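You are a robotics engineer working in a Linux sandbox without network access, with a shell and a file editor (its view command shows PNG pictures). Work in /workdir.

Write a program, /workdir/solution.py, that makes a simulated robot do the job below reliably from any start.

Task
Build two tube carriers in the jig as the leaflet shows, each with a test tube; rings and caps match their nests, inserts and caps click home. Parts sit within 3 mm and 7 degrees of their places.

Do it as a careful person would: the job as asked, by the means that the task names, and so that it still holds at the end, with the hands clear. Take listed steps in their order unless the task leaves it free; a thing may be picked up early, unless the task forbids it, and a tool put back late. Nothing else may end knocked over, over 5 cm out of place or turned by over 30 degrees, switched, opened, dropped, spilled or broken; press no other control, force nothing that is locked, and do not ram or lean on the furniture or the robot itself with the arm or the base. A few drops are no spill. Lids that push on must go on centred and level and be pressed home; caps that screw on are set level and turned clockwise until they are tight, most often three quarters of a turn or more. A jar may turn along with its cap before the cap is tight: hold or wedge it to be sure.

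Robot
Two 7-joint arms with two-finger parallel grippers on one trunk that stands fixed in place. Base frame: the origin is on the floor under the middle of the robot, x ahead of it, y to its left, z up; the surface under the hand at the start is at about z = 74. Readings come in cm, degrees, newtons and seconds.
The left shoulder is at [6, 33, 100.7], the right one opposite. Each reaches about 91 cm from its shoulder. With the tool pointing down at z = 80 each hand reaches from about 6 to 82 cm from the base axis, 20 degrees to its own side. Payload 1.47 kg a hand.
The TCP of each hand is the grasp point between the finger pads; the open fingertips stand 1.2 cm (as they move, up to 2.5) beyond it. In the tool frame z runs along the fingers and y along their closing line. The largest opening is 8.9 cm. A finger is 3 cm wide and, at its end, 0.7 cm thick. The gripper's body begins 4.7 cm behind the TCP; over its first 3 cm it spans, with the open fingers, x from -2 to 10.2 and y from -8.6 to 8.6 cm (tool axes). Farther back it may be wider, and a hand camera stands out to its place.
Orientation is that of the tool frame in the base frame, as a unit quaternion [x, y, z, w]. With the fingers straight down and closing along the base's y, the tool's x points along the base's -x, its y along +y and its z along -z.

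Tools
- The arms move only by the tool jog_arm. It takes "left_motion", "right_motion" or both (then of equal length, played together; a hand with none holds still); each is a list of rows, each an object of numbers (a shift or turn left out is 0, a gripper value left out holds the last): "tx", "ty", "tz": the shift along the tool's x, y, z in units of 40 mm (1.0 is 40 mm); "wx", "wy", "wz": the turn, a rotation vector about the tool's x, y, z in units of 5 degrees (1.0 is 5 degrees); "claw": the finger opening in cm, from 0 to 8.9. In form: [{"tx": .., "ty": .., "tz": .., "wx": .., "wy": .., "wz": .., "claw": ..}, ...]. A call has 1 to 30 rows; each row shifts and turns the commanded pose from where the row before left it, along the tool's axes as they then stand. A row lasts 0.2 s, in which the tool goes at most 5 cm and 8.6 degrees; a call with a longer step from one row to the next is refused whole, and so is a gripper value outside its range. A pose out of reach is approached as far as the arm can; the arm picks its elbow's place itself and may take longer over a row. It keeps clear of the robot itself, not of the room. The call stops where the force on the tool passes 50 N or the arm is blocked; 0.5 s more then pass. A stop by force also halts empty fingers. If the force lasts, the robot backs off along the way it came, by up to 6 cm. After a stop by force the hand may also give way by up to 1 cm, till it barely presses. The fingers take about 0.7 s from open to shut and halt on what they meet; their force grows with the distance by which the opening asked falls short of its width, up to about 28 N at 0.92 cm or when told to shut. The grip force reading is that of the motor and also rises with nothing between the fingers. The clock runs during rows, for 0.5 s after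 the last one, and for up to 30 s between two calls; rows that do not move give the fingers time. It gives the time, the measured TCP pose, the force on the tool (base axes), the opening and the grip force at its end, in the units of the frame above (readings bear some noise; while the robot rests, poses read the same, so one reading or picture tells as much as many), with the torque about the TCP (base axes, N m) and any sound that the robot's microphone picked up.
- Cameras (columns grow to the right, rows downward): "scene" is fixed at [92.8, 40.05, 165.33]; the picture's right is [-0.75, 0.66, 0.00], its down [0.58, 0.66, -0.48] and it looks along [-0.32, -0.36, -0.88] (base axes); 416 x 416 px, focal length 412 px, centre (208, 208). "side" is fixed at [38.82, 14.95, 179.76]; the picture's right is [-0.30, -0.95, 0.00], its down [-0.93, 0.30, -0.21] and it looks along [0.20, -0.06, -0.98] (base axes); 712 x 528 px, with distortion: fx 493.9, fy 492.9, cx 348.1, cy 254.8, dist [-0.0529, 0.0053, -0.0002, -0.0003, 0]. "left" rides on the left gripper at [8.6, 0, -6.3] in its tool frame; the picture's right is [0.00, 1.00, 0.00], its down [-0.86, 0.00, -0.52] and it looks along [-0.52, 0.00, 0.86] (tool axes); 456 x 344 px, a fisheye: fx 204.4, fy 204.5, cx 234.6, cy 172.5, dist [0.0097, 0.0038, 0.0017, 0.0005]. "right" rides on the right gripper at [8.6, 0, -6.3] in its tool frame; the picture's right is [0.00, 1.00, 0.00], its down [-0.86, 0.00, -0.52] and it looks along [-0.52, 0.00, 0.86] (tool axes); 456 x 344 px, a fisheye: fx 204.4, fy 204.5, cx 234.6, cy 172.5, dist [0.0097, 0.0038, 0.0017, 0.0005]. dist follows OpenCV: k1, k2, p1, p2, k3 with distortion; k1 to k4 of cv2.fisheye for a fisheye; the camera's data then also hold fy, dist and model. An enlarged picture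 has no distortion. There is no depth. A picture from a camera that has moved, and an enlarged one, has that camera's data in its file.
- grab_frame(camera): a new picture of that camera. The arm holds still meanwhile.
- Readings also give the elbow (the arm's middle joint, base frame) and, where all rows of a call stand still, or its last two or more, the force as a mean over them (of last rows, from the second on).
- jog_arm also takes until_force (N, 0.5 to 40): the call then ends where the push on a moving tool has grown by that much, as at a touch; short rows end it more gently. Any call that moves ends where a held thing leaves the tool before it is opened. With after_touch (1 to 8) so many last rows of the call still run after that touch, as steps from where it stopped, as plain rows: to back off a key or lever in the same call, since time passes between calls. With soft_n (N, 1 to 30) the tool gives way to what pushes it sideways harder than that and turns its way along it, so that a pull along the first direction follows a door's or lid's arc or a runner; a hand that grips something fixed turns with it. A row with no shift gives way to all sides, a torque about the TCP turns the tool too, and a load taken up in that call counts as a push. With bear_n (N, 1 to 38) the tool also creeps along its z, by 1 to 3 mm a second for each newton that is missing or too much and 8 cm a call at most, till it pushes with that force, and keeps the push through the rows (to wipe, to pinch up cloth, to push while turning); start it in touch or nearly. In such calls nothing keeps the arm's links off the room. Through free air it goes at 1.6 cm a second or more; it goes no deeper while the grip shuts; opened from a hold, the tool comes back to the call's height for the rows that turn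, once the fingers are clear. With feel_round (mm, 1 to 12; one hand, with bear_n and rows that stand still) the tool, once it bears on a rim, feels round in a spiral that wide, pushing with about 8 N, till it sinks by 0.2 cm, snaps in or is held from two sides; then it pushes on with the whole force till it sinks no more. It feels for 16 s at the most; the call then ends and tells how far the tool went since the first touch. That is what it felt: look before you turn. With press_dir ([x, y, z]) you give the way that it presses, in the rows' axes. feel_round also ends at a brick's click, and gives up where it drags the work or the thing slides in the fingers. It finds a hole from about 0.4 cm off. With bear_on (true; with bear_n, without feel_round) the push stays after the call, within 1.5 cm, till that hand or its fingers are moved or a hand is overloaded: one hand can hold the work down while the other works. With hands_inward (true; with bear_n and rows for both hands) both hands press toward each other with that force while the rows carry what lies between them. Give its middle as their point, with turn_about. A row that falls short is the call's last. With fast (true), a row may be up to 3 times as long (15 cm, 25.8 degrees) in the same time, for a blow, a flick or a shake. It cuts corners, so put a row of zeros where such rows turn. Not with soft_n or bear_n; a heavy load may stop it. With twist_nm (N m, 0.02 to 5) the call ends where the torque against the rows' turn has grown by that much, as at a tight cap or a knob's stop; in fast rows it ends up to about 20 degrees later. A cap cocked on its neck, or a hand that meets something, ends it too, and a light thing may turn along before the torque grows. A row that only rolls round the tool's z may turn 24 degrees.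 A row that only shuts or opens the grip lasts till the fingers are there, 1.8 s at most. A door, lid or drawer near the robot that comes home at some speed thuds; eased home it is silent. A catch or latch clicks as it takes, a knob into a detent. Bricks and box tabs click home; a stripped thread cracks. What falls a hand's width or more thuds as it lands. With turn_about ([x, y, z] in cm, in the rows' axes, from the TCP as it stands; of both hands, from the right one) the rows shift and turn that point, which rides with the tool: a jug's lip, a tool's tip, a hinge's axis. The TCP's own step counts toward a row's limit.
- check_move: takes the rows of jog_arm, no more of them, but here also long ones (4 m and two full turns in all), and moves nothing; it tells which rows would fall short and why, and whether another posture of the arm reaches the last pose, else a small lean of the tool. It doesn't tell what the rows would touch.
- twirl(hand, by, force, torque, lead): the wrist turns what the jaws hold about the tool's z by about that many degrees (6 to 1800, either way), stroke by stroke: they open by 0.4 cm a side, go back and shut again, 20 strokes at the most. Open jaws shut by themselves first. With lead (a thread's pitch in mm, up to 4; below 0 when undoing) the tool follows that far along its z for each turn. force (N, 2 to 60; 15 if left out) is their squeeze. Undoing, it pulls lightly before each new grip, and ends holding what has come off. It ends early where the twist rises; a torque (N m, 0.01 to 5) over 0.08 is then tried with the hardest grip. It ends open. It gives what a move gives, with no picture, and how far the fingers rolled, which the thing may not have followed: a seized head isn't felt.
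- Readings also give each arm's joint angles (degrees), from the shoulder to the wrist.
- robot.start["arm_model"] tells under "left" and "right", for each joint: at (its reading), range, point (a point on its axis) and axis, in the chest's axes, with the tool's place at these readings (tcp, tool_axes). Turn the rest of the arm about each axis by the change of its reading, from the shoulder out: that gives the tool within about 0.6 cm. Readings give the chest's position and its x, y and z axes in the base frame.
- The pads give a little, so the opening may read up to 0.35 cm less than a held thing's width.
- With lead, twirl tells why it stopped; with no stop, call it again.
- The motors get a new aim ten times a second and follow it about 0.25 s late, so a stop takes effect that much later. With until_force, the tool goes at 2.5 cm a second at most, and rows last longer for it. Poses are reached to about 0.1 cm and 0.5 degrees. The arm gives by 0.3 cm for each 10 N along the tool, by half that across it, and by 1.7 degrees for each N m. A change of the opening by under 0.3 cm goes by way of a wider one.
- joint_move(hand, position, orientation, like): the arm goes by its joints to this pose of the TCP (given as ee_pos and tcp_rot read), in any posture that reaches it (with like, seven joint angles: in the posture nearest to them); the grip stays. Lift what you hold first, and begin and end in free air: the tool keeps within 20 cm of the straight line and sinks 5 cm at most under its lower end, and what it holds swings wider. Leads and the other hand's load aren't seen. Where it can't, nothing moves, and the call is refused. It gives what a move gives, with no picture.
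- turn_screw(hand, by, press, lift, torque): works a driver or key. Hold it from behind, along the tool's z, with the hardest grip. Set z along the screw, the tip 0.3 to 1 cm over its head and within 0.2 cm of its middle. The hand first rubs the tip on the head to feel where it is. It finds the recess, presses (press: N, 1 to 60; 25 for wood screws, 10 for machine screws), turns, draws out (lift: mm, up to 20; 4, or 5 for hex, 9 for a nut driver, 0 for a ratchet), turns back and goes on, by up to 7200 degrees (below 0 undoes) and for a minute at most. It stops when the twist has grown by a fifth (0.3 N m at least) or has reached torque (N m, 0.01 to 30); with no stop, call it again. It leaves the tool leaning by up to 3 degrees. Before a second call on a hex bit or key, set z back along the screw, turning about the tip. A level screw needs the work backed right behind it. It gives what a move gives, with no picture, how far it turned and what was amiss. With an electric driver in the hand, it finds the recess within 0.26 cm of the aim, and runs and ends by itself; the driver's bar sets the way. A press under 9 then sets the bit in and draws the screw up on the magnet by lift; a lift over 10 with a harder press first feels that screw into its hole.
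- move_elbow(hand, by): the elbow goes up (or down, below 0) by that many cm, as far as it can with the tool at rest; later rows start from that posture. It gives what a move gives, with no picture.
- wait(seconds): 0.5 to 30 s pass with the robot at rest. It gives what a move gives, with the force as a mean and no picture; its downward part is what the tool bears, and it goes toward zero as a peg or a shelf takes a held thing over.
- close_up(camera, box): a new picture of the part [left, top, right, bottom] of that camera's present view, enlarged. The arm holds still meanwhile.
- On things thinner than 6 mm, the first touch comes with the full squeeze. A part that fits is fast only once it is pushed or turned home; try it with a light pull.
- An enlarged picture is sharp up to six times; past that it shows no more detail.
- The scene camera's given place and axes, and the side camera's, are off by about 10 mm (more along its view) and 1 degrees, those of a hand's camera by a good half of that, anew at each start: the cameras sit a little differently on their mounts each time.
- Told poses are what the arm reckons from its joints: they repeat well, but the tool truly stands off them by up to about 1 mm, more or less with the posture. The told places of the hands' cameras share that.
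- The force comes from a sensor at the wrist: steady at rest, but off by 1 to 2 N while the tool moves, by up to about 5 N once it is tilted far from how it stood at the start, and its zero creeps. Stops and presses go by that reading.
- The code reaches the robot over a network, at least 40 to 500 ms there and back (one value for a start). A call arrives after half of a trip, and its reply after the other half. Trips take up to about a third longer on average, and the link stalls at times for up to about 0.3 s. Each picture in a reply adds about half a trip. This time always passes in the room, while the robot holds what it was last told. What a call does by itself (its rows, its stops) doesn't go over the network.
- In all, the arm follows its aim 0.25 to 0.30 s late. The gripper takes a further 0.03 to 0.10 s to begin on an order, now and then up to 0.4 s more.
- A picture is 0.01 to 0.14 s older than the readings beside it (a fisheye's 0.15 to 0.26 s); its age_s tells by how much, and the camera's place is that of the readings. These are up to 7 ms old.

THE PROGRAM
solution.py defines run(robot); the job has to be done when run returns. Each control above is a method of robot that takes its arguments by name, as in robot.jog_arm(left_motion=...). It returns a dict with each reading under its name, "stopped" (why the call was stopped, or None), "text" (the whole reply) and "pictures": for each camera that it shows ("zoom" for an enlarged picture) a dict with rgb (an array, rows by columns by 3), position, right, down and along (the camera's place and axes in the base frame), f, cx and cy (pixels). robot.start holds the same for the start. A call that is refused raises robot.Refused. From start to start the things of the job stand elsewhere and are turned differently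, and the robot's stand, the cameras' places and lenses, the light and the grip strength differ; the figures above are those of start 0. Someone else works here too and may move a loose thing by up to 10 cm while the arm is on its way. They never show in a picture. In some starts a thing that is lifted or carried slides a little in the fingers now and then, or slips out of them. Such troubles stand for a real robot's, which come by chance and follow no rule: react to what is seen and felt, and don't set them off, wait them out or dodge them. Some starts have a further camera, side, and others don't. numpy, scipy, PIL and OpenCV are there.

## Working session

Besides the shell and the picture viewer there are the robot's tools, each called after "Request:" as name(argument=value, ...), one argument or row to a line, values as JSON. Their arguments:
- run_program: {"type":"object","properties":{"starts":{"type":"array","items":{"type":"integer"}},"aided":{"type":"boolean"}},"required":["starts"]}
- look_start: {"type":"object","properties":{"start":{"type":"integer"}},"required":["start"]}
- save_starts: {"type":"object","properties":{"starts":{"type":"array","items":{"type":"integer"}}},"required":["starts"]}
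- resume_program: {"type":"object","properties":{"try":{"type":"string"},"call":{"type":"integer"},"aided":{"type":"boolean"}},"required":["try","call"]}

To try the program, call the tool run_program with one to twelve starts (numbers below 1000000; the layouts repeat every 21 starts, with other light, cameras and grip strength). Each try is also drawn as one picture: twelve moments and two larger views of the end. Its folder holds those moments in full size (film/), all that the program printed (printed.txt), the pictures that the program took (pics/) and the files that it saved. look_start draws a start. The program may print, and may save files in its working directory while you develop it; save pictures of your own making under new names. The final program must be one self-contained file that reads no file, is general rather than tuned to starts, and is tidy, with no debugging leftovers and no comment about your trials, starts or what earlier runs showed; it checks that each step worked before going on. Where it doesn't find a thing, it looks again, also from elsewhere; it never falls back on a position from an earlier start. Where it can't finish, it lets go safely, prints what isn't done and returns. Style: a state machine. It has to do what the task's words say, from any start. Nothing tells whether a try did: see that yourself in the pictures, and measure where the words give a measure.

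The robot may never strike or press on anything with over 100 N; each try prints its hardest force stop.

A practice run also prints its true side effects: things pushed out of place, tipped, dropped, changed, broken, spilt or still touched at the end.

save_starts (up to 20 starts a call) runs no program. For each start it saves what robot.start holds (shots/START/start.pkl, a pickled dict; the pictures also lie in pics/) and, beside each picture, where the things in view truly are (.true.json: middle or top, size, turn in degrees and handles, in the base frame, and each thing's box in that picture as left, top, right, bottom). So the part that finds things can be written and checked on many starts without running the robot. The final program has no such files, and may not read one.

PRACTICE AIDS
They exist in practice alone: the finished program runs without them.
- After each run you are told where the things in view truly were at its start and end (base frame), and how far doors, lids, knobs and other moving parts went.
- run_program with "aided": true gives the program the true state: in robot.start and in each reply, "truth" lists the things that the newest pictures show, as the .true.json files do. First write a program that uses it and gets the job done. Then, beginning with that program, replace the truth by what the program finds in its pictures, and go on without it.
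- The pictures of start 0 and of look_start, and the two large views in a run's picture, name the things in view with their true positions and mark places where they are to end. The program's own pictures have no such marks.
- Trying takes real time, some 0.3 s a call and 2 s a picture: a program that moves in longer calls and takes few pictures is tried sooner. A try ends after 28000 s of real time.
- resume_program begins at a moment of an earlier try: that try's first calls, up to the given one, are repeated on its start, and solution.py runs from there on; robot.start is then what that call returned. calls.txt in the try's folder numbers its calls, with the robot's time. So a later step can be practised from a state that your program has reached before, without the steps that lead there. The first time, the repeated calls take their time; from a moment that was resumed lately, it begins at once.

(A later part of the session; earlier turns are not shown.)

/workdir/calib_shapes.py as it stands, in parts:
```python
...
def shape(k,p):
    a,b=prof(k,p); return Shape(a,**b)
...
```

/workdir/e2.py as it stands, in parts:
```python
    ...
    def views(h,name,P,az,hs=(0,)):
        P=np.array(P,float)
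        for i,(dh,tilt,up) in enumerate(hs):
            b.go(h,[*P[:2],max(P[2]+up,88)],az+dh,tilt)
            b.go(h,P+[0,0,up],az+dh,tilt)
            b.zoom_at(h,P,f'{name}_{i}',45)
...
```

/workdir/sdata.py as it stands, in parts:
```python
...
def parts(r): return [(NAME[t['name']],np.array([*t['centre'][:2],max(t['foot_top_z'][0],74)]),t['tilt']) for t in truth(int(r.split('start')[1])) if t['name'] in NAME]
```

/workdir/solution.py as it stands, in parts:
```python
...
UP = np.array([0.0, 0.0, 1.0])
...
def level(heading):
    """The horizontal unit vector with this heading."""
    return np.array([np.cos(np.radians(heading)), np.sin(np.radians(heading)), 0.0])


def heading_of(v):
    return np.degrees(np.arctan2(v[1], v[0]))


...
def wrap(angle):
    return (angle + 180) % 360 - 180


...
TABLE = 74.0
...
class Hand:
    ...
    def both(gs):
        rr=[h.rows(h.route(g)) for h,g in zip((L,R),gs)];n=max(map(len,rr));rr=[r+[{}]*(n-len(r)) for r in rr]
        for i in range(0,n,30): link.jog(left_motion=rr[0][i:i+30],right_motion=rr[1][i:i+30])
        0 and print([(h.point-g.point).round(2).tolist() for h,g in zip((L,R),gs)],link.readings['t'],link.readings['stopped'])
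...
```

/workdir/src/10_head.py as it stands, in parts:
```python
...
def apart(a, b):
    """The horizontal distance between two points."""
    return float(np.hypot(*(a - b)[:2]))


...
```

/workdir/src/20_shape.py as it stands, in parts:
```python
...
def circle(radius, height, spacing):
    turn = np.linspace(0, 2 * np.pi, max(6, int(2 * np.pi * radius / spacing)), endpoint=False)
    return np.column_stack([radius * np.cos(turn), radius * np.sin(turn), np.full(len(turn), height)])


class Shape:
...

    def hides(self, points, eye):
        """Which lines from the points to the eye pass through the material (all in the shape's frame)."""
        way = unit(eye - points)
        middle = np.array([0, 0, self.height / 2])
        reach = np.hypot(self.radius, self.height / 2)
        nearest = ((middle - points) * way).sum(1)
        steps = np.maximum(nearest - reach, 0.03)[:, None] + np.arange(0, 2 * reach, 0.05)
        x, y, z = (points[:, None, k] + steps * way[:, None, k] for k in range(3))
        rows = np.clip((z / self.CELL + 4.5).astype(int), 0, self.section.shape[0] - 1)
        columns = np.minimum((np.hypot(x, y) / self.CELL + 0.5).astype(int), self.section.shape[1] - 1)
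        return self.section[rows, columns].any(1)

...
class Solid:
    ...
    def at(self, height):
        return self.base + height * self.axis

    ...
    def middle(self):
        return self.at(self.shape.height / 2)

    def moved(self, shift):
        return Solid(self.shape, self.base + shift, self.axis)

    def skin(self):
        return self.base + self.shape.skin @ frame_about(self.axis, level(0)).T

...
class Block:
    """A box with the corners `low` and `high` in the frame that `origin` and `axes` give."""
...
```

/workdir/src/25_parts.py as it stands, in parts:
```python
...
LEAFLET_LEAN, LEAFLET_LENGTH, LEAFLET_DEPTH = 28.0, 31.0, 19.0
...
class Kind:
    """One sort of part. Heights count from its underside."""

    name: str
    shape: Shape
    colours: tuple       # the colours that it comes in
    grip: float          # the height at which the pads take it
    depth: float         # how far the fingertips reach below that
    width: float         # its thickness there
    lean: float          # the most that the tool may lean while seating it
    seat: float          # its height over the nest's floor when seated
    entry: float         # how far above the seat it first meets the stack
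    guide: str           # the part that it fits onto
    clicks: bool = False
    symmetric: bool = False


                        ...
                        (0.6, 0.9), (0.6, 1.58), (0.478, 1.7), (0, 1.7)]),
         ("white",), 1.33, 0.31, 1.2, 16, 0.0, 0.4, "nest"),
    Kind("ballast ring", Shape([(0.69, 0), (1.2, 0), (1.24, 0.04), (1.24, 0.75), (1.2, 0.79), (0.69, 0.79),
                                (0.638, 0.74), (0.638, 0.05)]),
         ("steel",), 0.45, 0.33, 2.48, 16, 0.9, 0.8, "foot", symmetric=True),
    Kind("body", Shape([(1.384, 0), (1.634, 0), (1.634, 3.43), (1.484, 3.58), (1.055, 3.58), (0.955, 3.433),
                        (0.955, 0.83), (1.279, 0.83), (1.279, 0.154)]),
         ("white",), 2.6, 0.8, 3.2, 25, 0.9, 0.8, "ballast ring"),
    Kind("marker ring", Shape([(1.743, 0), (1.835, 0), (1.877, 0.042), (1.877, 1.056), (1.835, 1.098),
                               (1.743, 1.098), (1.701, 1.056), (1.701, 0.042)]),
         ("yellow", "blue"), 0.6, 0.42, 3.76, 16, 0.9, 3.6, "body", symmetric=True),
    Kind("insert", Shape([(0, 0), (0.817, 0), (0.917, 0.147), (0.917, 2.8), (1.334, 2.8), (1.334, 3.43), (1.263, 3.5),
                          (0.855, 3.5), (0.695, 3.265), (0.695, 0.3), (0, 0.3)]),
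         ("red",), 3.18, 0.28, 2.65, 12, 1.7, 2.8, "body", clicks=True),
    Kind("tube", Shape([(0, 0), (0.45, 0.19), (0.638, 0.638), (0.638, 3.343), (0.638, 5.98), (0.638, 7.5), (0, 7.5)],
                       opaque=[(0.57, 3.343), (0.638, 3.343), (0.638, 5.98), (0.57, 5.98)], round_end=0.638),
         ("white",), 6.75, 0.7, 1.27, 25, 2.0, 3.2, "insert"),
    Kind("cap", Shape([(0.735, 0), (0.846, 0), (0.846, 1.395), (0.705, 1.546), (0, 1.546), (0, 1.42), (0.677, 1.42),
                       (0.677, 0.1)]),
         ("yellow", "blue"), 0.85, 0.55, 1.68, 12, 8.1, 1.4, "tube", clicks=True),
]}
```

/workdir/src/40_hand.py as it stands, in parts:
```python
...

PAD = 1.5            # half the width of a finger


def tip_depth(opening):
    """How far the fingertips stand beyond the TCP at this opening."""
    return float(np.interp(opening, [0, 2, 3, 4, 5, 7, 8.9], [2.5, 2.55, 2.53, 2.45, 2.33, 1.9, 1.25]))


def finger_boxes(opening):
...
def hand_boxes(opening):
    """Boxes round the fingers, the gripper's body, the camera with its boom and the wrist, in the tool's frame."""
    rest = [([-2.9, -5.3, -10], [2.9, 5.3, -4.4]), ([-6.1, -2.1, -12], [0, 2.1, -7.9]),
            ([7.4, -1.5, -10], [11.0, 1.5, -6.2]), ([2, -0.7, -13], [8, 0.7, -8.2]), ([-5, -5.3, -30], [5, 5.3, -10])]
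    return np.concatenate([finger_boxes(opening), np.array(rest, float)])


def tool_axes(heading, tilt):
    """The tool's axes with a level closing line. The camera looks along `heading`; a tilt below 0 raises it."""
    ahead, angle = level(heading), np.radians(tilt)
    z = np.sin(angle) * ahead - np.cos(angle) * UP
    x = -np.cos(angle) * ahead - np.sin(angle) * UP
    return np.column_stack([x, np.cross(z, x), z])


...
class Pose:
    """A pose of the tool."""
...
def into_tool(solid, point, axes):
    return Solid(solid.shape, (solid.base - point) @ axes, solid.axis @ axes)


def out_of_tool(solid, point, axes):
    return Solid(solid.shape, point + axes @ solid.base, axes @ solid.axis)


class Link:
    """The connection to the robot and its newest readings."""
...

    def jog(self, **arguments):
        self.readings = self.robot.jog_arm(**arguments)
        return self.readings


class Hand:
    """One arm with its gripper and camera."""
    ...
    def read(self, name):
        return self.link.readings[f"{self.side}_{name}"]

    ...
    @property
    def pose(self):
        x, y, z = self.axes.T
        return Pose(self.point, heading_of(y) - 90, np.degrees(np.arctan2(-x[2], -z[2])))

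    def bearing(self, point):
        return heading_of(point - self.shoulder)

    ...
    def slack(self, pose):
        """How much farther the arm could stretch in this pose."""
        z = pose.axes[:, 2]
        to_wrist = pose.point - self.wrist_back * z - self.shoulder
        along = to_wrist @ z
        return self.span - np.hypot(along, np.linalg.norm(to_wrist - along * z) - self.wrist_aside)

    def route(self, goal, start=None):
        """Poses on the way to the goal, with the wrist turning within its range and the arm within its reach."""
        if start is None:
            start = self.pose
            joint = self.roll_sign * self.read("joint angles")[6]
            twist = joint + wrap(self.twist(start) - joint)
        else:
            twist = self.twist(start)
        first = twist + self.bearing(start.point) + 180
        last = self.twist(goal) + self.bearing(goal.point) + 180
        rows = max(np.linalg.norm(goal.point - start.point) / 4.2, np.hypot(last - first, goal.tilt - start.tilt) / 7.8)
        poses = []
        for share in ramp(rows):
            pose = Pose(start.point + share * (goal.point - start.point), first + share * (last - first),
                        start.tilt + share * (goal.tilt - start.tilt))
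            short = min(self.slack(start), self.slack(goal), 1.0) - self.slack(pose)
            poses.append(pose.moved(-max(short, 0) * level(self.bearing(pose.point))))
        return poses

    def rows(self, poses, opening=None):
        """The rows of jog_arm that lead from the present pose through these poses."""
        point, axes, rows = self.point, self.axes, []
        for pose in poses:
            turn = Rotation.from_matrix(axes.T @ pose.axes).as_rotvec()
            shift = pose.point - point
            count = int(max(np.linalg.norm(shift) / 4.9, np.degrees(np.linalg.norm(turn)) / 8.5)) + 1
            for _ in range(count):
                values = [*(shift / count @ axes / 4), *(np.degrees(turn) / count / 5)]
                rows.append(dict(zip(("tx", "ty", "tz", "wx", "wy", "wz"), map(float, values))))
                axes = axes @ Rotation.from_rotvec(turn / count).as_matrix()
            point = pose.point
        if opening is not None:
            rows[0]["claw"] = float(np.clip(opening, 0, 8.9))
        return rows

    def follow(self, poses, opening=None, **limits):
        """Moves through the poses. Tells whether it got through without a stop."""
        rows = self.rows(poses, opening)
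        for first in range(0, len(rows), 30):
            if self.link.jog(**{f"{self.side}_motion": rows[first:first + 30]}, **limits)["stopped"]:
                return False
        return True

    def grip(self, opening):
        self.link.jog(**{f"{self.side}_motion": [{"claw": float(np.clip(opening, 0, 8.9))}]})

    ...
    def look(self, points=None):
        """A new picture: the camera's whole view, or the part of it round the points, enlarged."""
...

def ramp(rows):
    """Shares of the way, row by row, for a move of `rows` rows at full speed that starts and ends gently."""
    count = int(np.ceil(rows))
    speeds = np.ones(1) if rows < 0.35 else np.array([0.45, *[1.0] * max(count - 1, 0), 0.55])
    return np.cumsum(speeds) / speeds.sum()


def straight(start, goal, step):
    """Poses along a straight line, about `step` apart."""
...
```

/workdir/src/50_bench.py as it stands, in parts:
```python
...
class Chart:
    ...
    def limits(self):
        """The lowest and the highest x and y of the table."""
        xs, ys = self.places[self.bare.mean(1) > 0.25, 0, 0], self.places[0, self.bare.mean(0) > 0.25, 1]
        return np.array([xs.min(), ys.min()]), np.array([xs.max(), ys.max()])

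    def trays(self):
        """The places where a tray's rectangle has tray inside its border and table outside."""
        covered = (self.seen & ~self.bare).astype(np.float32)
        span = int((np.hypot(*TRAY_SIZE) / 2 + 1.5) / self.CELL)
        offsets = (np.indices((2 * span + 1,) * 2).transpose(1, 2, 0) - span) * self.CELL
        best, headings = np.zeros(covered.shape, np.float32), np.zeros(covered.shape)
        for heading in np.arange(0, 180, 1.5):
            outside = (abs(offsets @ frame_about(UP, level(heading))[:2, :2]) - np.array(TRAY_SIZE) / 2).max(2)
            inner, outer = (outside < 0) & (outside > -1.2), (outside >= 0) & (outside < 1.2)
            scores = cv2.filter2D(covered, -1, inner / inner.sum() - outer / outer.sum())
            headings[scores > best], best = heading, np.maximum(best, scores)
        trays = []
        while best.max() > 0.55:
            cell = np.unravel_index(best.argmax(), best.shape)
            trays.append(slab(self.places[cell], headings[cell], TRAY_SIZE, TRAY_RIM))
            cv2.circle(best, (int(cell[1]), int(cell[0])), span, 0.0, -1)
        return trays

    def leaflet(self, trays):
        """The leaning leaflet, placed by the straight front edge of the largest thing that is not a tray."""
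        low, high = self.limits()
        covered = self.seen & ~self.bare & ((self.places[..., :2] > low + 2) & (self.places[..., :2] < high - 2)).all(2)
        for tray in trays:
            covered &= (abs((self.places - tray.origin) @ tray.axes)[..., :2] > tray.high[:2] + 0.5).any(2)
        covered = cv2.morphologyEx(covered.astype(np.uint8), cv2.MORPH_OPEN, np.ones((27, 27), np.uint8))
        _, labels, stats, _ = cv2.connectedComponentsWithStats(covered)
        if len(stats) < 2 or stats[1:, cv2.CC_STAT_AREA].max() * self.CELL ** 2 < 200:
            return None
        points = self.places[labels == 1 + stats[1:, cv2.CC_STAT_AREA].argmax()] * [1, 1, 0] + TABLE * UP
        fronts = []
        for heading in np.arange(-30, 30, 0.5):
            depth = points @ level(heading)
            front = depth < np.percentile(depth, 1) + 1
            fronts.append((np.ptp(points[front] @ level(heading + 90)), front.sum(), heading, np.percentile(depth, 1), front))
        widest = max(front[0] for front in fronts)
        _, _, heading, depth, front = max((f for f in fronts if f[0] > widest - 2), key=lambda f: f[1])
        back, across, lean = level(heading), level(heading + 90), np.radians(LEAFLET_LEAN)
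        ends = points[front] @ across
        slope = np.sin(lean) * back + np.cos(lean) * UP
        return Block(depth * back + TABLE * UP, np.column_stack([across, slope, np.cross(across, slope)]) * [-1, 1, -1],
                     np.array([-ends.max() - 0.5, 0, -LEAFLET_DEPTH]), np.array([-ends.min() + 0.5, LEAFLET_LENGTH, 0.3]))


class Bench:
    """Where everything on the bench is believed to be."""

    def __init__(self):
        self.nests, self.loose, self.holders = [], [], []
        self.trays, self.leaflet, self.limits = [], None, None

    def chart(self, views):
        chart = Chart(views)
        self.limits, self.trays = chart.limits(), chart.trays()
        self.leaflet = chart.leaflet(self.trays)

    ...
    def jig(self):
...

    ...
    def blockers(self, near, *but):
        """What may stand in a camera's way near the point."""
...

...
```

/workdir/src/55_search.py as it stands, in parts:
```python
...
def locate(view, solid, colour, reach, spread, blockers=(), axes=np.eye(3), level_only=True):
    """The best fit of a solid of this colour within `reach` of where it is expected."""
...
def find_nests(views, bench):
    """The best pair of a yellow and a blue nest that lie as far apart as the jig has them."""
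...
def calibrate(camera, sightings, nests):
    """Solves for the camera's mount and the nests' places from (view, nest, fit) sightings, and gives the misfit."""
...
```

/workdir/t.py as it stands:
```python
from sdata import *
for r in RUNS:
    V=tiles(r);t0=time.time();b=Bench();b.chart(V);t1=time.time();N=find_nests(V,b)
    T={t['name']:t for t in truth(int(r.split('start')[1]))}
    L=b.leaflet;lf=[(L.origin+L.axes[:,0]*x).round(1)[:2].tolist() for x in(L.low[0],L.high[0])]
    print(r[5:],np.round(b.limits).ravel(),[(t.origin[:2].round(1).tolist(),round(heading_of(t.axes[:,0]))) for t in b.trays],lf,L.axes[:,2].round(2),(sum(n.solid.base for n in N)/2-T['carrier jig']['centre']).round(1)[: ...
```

```bash
cd /workdir && python3 - <<'E'
p='src/50_bench.py';s=open(p).read()
s=s.replace('''            scores = cv2.filter2D(covered, -1, inner / inner.sum() - outer / outer.sum())
''','''            scores = cv2.filter2D(covered, -1, inner / inner.sum()) + cv2.filter2D(bare, -1, outer / outer.sum()) - 1
''').replace('''        covered = (self.seen & ~self.bare).astype(np.float32)
        span''','''        covered, bare = (self.seen & ~self.bare).astype(np.float32), self.bare.astype(np.float32)
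        span''').replace('best.max() > 0.55','best.max() > 0.6')
a=s.index('        fronts = []');b=s.index('class Bench')
s=s[:a]+'''        heading = max(np.arange(-30, 30, 0.5), key=lambda h: np.sum(points @ level(h) < np.percentile(points @ level(h), 1) + 1.5)
                      - 100 * (np.percentile(points @ level(h), 4) - np.percentile(points @ level(h), 0.2)) / self.CELL)
        back, across, lean = level(heading), level(heading - 90), np.radians(LEAFLET_LEAN)
        front = np.percentile(points @ back, 0.5)
        ends = points[points @ back < front + 3.5] @ across
        slope = np.sin(lean) * back + np.cos(lean) * UP
        return Block(front * back + TABLE * UP, np.column_stack([across, slope, np.cross(across, slope)]),
                     np.array([ends.min(), 0, -LEAFLET_DEPTH]), np.array([ends.max(), LEAFLET_LENGTH, 0.2]))


'''+s[b:]
a=s.index('        heading = max(np.arange(-30');b=s.index('        back, across, lean')
s=s[:a]+'''        headings = np.arange(-30, 30, 0.5)
        shallow = [np.ptp(np.percentile(points @ level(heading), [0.2, 6])) for heading in headings]
        heading = headings[np.argmin(shallow)]
'''+s[b:]
open(p,'w').write(s)

p='src/40_hand.py';s=open(p).read()
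a=s.index('    def route(self');b=s.index('        first = twist + self.bearing')
s=s[:a]+'''    def route(self, start, goal):
        """Poses on the way to the goal, with the wrist turning within its range and the arm within its reach."""
        joint = self.roll_sign * self.read("joint angles")[6]
        twist = joint + wrap(self.twist(start) - joint)
'''+s[b:]
a=s.index('    def rows(self');b=s.index('    def grip(self')
s=s[:a]+'''    def rows(self, poses, opening=None):
        """The rows of jog_arm that lead from the present pose through these poses."""
        point, axes, rows = self.point, self.axes, []
        for pose in poses:
            turn = Rotation.from_matrix(axes.T @ pose.axes).as_rotvec()
            shift = pose.point - point
            count = int(max(np.linalg.norm(shift) / 4.9, np.degrees(np.linalg.norm(turn)) / 8.5)) + 1
            for _ in range(count):
                rows.append(row(shift / count @ axes, turn / count))
                axes = axes @ Rotation.from_rotvec(turn / count).as_matrix()
            point = pose.point
        if opening is not None:
            rows[-1 if opening > self.opening else len(rows) // 2]["claw"] = float(np.clip(opening, 0, 8.9))
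        return rows

    def play(self, rows, **limits):
        return self.link.play({self.side: rows}, **limits)

    def shift(self, *ways, step=2.0, **limits):
        """Moves straight along each of the ways in turn, without turning. Tells whether it got through."""
        shares = [np.diff(ramp(np.linalg.norm(way) / step), prepend=0) for way in ways]
        return self.play([row(share * way @ self.axes) for way, some in zip(ways, shares) for share in some], **limits)

'''+s[b:]
s=s.replace('''        self.link.jog(**{f"{self.side}_motion": [{"claw": float(np.clip(opening, 0, 8.9))}]})''','''        self.play([{"claw": float(np.clip(opening, 0, 8.9))}])''')
s=s.replace('''    def jog(self, **arguments):
        self.readings = self.robot.jog_arm(**arguments)
        return self.readings
''','''    def play(self, motions, **limits):
        """Plays the rows of one hand or of both. Tells whether they ran through without a stop."""
        count = max(map(len, motions.values()))
        for first in range(0, count, 30):
            rows = {f"{side}_motion": (rows + [{}] * count)[first:min(first + 30, count)] for side, rows in motions.items()}
            self.readings = self.robot.jog_arm(**rows, **limits)
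            if self.readings["stopped"]:
                return False
        return True
''')
s=s.replace('''def ramp(rows):''','''def row(shift, turn=np.zeros(3)):
    """A row of jog_arm for a shift (cm) and a turn (radians) in the tool's frame."""
    return dict(zip(("tx", "ty", "tz", "wx", "wy", "wz"), map(float, [*shift / 4, *np.degrees(turn) / 5])))


def ramp(rows):''')
s=s.replace('''    def pose(self):
        x, y, z''','''    def pose(self):
        x, y, z''')
s=s.rstrip('\n')+'\n\n\n'
open(p,'w').write(s)

p='src/25_parts.py';s=open(p).read()
s=s.replace("    lean: float          # the most that the tool may lean while seating it\n","")
for a,b in(("1.2, 16, 0.0","1.2, 0.0"),("2.48, 16, ","2.48, "),("3.2, 25, ","3.2, "),("3.76, 16, ","3.76, "),("2.65, 12, ","2.65, "),("1.27, 25, ","1.27, "),("1.68, 12, ","1.68, ")):
    assert a in s;s=s.replace(a,b)
open(p,'w').write(s)
E
cat > src/60_plan.py <<'E'
# ---------------------------------------------------------------- planning

TWISTS = np.arange(-140, 141, 10)
TILTS = (0, -8, 8, -16, 16, -24, 24, -32, 32, -42, -52, -60)
CORNERS = np.array(list(itertools.product((0, 1), repeat=3)))


def boxes_for(closed, opening, held=None):
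    """The hand's boxes, with the fingers swept from one opening to the other, and a box round what it holds."""
    boxes = np.concatenate([hand_boxes(opening), finger_boxes(closed)[[0, 4]]])
    if held is not None:
        boxes = np.concatenate([boxes, [[held.skin().min(0), held.skin().max(0)]]])
    return boxes


def box_corners(pose, boxes):
    return pose.point + boxes[:, CORNERS, np.arange(3)].reshape(-1, 3) @ pose.axes.T


def lowest(pose, boxes):
    return box_corners(pose, boxes)[:, 2].min()


def clearance(pose, boxes, obstacles, limits=None):
    """The least distance, up to 3 cm, from the boxes to the obstacles and to the walls round the table."""
    corners = box_corners(pose, boxes)
    points = obstacles[((obstacles > corners.min(0) - 3) & (obstacles < corners.max(0) + 3)).all(1)]
    points = ((points - pose.point) @ pose.axes)[:, None]
    gaps = np.maximum(np.maximum(boxes[:, 0] - points, points - boxes[:, 1]), 0)
    gap = np.sqrt((gaps ** 2).sum(2).min(initial=9.0))
    if limits is None:
        return gap
    return min(gap, (limits[1] - corners[:, :2]).min(), corners[:, 1].min() - limits[0][1])


def crowding(gap):
    """The cost of passing something this closely."""
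    return np.inf if gap < 0.12 else 6 * max(1 - gap, 0) ** 2 + 0.3 * max(2 - gap, 0)


def path(hand, bench, goal, boxes, headroom, but=()):
    """Poses up, across and down to the goal, crossing as low as the obstacles and the headroom allow."""
    start, obstacles = hand.pose, bench.obstacles(*but)
    for height in np.arange(min(start.point[2], goal.point[2]), TABLE + 36, 1.0):
        up, over = (pose.moved(max(height - pose.point[2], 0) * UP) for pose in (start, goal))
        across = hand.route(up, over)
        steps = (pose for a, b in zip([up, *across], across) for pose in [a, *straight(a, b, 2.0)])
        if all(lowest(pose, boxes) > TABLE + headroom and clearance(pose, boxes, obstacles) > 1.2 for pose in steps):
            break
    rise = straight(start, up, 3.0) + [up] if up.point[2] > start.point[2] else []
    sink = [over] + straight(over, goal, 3.0) if over.point[2] > goal.point[2] else []
    return rise + across + sink


def viewpoint(hand, bench, target, twist, tilt, distance):
    """A pose, clear above everything, whose camera looks at the target about as asked."""
    eye, axes = hand.lens_mount
    boxes, obstacles = hand_boxes(8.9), bench.obstacles()
    for farther, lean in sorted(itertools.product(range(0, 16, 2), range(0, 48, 8)), key=lambda c: 3 * c[0] + c[1]):
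        pose = Pose(target, hand.bearing(target) + 180 + twist * (1 - lean / 60), max(tilt - lean, -50))
        pose = pose.moved(-pose.axes @ (eye + (distance + farther) * axes[:, 2]))
        if hand.reaches(pose) and lowest(pose, boxes) > TABLE + 9.3 and clearance(pose, boxes, obstacles, bench.limits) > 2:
            return pose
    return None


def grip_pose(point, depth, heading, tilt, width, aside):
    """The pose whose pads reach `depth` below the point, with the point amid the pads' stretch at its height."""
    pose, slope = Pose(point, heading, tilt), np.tan(np.radians(max(abs(tilt), 0.01)))
    way = 1 if tilt >= 0 else -1
    ahead = (min(depth / slope, 2 * PAD * np.cos(np.radians(tilt))) - min(depth * slope, 3)) / 2
    corner = point - depth * UP - (way * ahead + aside) * level(heading)
    return Pose(corner - pose.axes @ [way * PAD, 0, tip_depth(width)], heading, tilt)


def grasps(hand, bench, part):
    """(cost, pose, width) for the ways in which the hand might take the part, not yet checked for room."""
    kind, solid = part.kind, part.solid
    floor, lying = bench.floor(solid.middle), abs(solid.axis[2]) < 0.7
    if solid.axis[2] > 0.7:
        point, depth, width = solid.at(kind.grip), kind.depth, kind.width
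    elif lying:
        point, width = solid.at(kind.side_grip), 2 * kind.shape.radius
        depth = min(point[2] - floor - 0.12, 1.0)
    else:
        point, width = solid.at(min(kind.shape.height / 2, 0.6)), kind.shape.width_at(min(kind.shape.height / 2, 0.6))
        depth = min(point[2] - floor - 0.12, 0.6)
    headings = heading_of(solid.axis) + np.array([0, 180]) if lying else hand.bearing(point) + 180 + TWISTS
    for heading, tilt in itertools.product(headings, TILTS):
        for aside in (0, -0.7, 0.7) if tilt == 0 else (0,):
            pose = grip_pose(point, depth, heading, tilt, width, aside)
            if hand.reaches(pose):
                yield abs(tilt) / 10 + (hand.twist(pose) / 110) ** 2 + abs(aside), pose, width


def upright_tilt(kind, held):
    """The tool's tilt at which the held part stands upright."""
    tilt = np.degrees(np.arctan2(-held.axis[0], -held.axis[2]))
    return wrap(tilt + 180) if kind.symmetric and abs(tilt + 15) > 90 else tilt


def put_pose(held, place, heading, tilt):
    """The pose that has the held solid's middle over the place and its lowest point at the place's height."""
    solid = out_of_tool(held, np.zeros(3), tool_axes(heading, tilt))
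    return Pose(place - [*solid.middle[:2], solid.skin()[:, 2].min()], heading, tilt)


def best_put(hand, bench, part, held, width, place, tilt, nest=None, avoid=()):
    """(cost, pose) for the best way to put the held part at the place with this tilt."""
    best = np.inf, None
    if not -64 < tilt < 36:
        return best
    stack = [nest, *nest.parts.values()] if nest else []
    others, boxes = bench.obstacles(part, *stack), boxes_for(width, width + RELEASE)
    under = np.vstack([thing.solid.skin() for thing in stack] or [np.zeros((1, 3))])
    first = put_pose(held, place, 0, tilt)
    if lowest(first, boxes) < bench.floor(place) + 0.08 or clearance(first, boxes, under) < 0.03:
        return best
    for twist in sorted(TWISTS, key=abs):
        pose = put_pose(held, place, hand.bearing(place) + 180 + twist, tilt)
        cost = (twist / 110) ** 2 + sum(2.0 for heading in avoid if abs(wrap(pose.heading - heading)) < 40)
        if cost < best[0] and hand.reaches(pose) and hand.reaches(pose.moved(5 * UP)):
            eye = pose.point + pose.axes @ hand.lens_mount[0] + 2 * UP
            sight = circle(2.0, 1.0, 1.0) + place
            cost += crowding(clearance(pose, boxes, others, bench.limits) - 0.3)
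            cost += 4 * sum(solid.hides(sight, eye).mean() for solid in bench.blockers(place, part, *stack))
            best = min(best, (cost, pose), key=lambda option: option[0])
    return best


def free_place(hands, bench, part):
    """A bare spot on the table, near the part, that both hands reach and that leaves room for a hand."""
    obstacles = bench.obstacles(part)[::5]
    places = [np.array([x, y, TABLE]) for x in range(38, 62, 2) for y in range(-24, 25, 2)]
    places = [place for place in places if bench.floor(place) == TABLE]

    def cost(place):
        room = np.hypot(*(obstacles - place)[:, :2].T).min()
        far = max(apart(place, hand.shoulder) for hand in hands)
        return 10 * max(9 - room, 0) + 3 * max(far - 64, 0) + 0.1 * apart(place, part.solid.middle)

    return min(places, key=cost)


@dataclass
class Plan:
    """One trip of a part: to its nest, or to a spot on the table from where it can be taken in a better way."""

    cost: float
    hand: Hand
    part: Part
    grasp: Pose
    width: float
    opening: float
    place: np.ndarray
    put: Pose
    to_nest: bool


def plan_trip(hands, bench, part, nest, tried=()):
    """The cheapest trip for the part, or None. Grasps like the `tried` poses cost more."""
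    obstacles, spot, seat = bench.obstacles(part), free_place(hands, bench, part), nest.seat(part.kind).base
    options = [(cost + sum(1.5 for old in tried if abs(wrap(pose.heading - old.heading)) < 35), hand, pose, width)
               for hand in hands for cost, pose, width in grasps(hand, bench, part)]
    best, puts = None, {}
    for cost, hand, pose, width in sorted(options, key=lambda option: option[0]):
        if best and cost >= best.cost:
            break
        room, opening = min((crowding(clearance(pose, boxes_for(width, width + spare), obstacles, bench.limits)) + extra,
                             width + spare) for spare, extra in ((1.5, 0), (0.8, 0.7)))
        if lowest(pose, hand_boxes(width)) < bench.floor(part.solid.middle) + 0.05 or cost + room >= (best.cost if best else np.inf):
            continue
        held = into_tool(part.solid, pose.point, pose.axes)
        tilt = upright_tilt(part.kind, held)
        for extra, place, turn in ((0, seat, 0), (8, spot, 0), (20, spot, 90), (20, spot, -90)):
            key = (hand.side, round(tilt), turn, extra, round(held.middle[0], 1))
            if key not in puts and not (best and cost + room + extra >= best.cost):
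                puts[key] = best_put(hand, bench, part, held, width, place, wrap(tilt + turn), None if extra else nest)
            more, put = puts.get(key, (np.inf, None))
            gain = not extra or apart(part.solid.middle, spot) > 6 or abs(pose.tilt - wrap(tilt + turn)) > 45
            if gain and cost + room + extra + more < (best.cost if best else np.inf):
                best = Plan(cost + room + extra + more, hand, part, pose, width, opening, place, put, not extra)
    return best


E
python3 - <<'E'
p='/workdir/src/40_hand.py';s=open(p).read()
s=s.replace('''    def route(self''','''    def reaches(self, pose):
        return self.slack(pose) > 1.0 and abs(self.twist(pose)) < self.MAX_TWIST and apart(pose.point, self.shoulder) > 20

    def route(self''')
s=s.replace('PAD = 1.5            # half the width of a finger\n','PAD = 1.5            # half the width of a finger\nRELEASE = 1.0        # how much wider than a part the fingers open to let it go\n')
open(p,'w').write(s)
p='/workdir/src/20_shape.py';s=open(p).read()
s=s.replace('''    def hides(self, points, eye):
        """Which lines''','''    def width_at(self, height):
        return 2 * np.hypot(*self.skin[abs(self.skin[:, 2] - height) < 0.3, :2].T).max()

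    def hides(self, points, eye):
        """Which lines''')
open(p,'w').write(s)
E
cat > e6.py <<'E'
import pickle
TILES=[(38,42,-14,30,64),(58,42,-14,59,94),(58,14,-42,59,94),(38,14,-42,30,64)]
def run(robot):
    link=Link(robot);H=[Hand(link,'left'),Hand(link,'right')];views=[];b=Bench()
    for cx,yl,yr,x0,x1 in TILES:
        link.play({h.side:h.rows(h.route(h.pose,Pose(np.array([cx-4.1,y,101.]),180,-31))) for h,y in zip(H,(yl,yr))})
        for h,y in zip(H,(yl,yr)): views.append(h.look([[x,y+d,74] for x in(x0,(x0+x1)/2,x1) for d in(-18,0,18)]))
    for h in H: h.camera.table_colour=np.median(np.concatenate([v.rgb.reshape(-1,3) for v in views if v.camera is h.camera]),0)
    b.chart(views);b.nests=find_nests(views,b);out=[]
    for h in H:
        S=[]
        for twist,tilt,d in((0,-20,28),(-75,0,21),(0,-31,20),(75,0,21)):
            g=viewpoint(h,b,b.jig.origin+2*UP,twist,tilt,d)
            h.play(h.rows(path(h,b,g,hand_boxes(8.9),9.2)))
            m=3 if not S else 1.2
            v=h.look(np.vstack([circle(2.4+m,0,1)+n.solid.middle for n in b.nests]))
            for n in b.nests:
                f=locate(v,n.solid,n.colour,m,[.3,.3,.8,1,1,0])
                if f.quality>.35:S.append((v,n,f))
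                out.append(round(f.quality,2))
            e=calibrate(h.camera,S,b.nests)
        out.append((round(e,2),h.camera.mount[:3].round(2).tolist(),np.degrees(h.camera.mount[3:]).round(2).tolist(),[n.solid.base[:2].round(2).tolist() for n in b.nests]))
        if h.side=='left': h.play(h.rows(path(h,b,Pose(np.array([30,42,100.]),200,-10),hand_boxes(8.9),9.2)))
    pickle.dump(([(h.camera.mount,h.camera.table_colour) for h in H],[(n.colour,n.solid.base) for n in b.nests]),open('cal.pkl','wb'))
    open('log.txt','w').write(str(out)+' '+str(link.readings['t']))
E
sed -i 's/    seat: float  /    side_grip: float     # the height at which they take it when it lies on its side\n    seat: float  /' src/25_parts.py
python3 - <<'E'
p='/workdir/src/25_parts.py';s=open(p).read()
for a,b in(("1.2, 0.0, 0.4","1.2, 0.45, 0.0, 0.4"),("2.48, 0.9","2.48, 0.4, 0.9"),("3.2, 0.9","3.2, 2.9, 0.9"),("3.76, 0.9","3.76, 0.55, 0.9"),("2.65, 1.7","2.65, 3.15, 1.7"),("1.27, 2.0","1.27, 6.7, 2.0"),("1.68, 8.1","1.68, 0.8, 8.1")):
    assert a in s;s=s.replace(a,b)
open(p,'w').write(s)
E
python3 t.py | cut -c1-150; cat src/*.py e6.py > solution.py
```

```text
007_start11 [ 29. -65. 101.  65.] [([68.2, 24.8], 90), ([67.8, -20.6], 90)] [[84.9, 7.4], [83.2, -20.4]] [-0.88  0.05  0.47] [0.6 0.1] 5.0 4.4
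008_start111 [ 28. -65.  97.  65.] [([57.4, 19.4], 90), ([57.2, -25.8], 90)] [[72.1, 21.5], [73.3, -21.7]] [-0.88 -0.02  0.47] [ 0.2 -0.1] 4.2 2.8
008_start134 [ 28. -65. 101.  65.] [([63.2, 19.2], 90), ([62.6, -24.4], 90)] [[81.6, 16.6], [78.7, -25.4]] [-0.88  0.06  0.47] [-0.3  1.3] 3.7 3.2
008_start160 [ 28. -64.  98.  62.] [([57.2, -30.6], 90), ([56.8, 15.4], 90)] [[73.3, 17.4], [70.2, -27.2]] [-0.88  0.06  0.47] [0.1 0.3] 3.9 2.1
008_start183 [ 28. -65.  99.  65.] [([57.8, -26.4], 90), ([57.8, 19.6], 90)] [[73.0, 14.7], [74.5, -19.6]] [-0.88 -0.04  0.47] [ 0.2 -1. ] 3.6 2.3
008_start204 [ 28. -65.  98.  65.] [([58.0, -25.4], 90), ([57.4, 19.2], 90)] [[72.6, 14.3], [75.2, -19.1]] [-0.88 -0.07  0.47] [ 0.5 -0.1] 3.7 2.9
008_start22 [ 28. -62. 101.  65.] [([62.0, -15.6], 90), ([63.6, 29.8], 90)] [[77.4, 28.2], [75.2, -14.2]] [-0.88  0.05  0.47] [0.8 0.4] 4.8 2.3
008_start228 [ 28. -65. 101.  65.] [([63.6, 19.0], 90), ([64.2, -25.0], 96)] [[82.7, 17.7], [76.7, -24.9]] [-0.87  0.12  0.47] [ 0.3 -0.1] 5.9 2.8
008_start44 [ 28. -64.  98.  65.] [([57.6, 19.6], 90), ([57.6, -25.4], 90)] [[70.9, 23.0], [75.9, -20.2]] [-0.88 -0.1   0.47] [-0.3  0.1] 4.2 3.0
008_start67 [ 28. -65.  97.  65.] [([57.4, 19.6], 90), ([56.8, -25.2], 90)] [[75.1, 23.2], [72.5, -19.6]] [-0.88  0.05  0.47] [-0.5  0.5] 4.5 3.3
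008_start89 [ 29. -64. 101.  65.] [([71.0, 23.0], 92), ([68.4, -21.2], 90)] [[84.2, 5.5], [87.6, -13.4]] [-0.87 -0.15  0.47] [ 0.2 -0.1] 4.3 4.3
```

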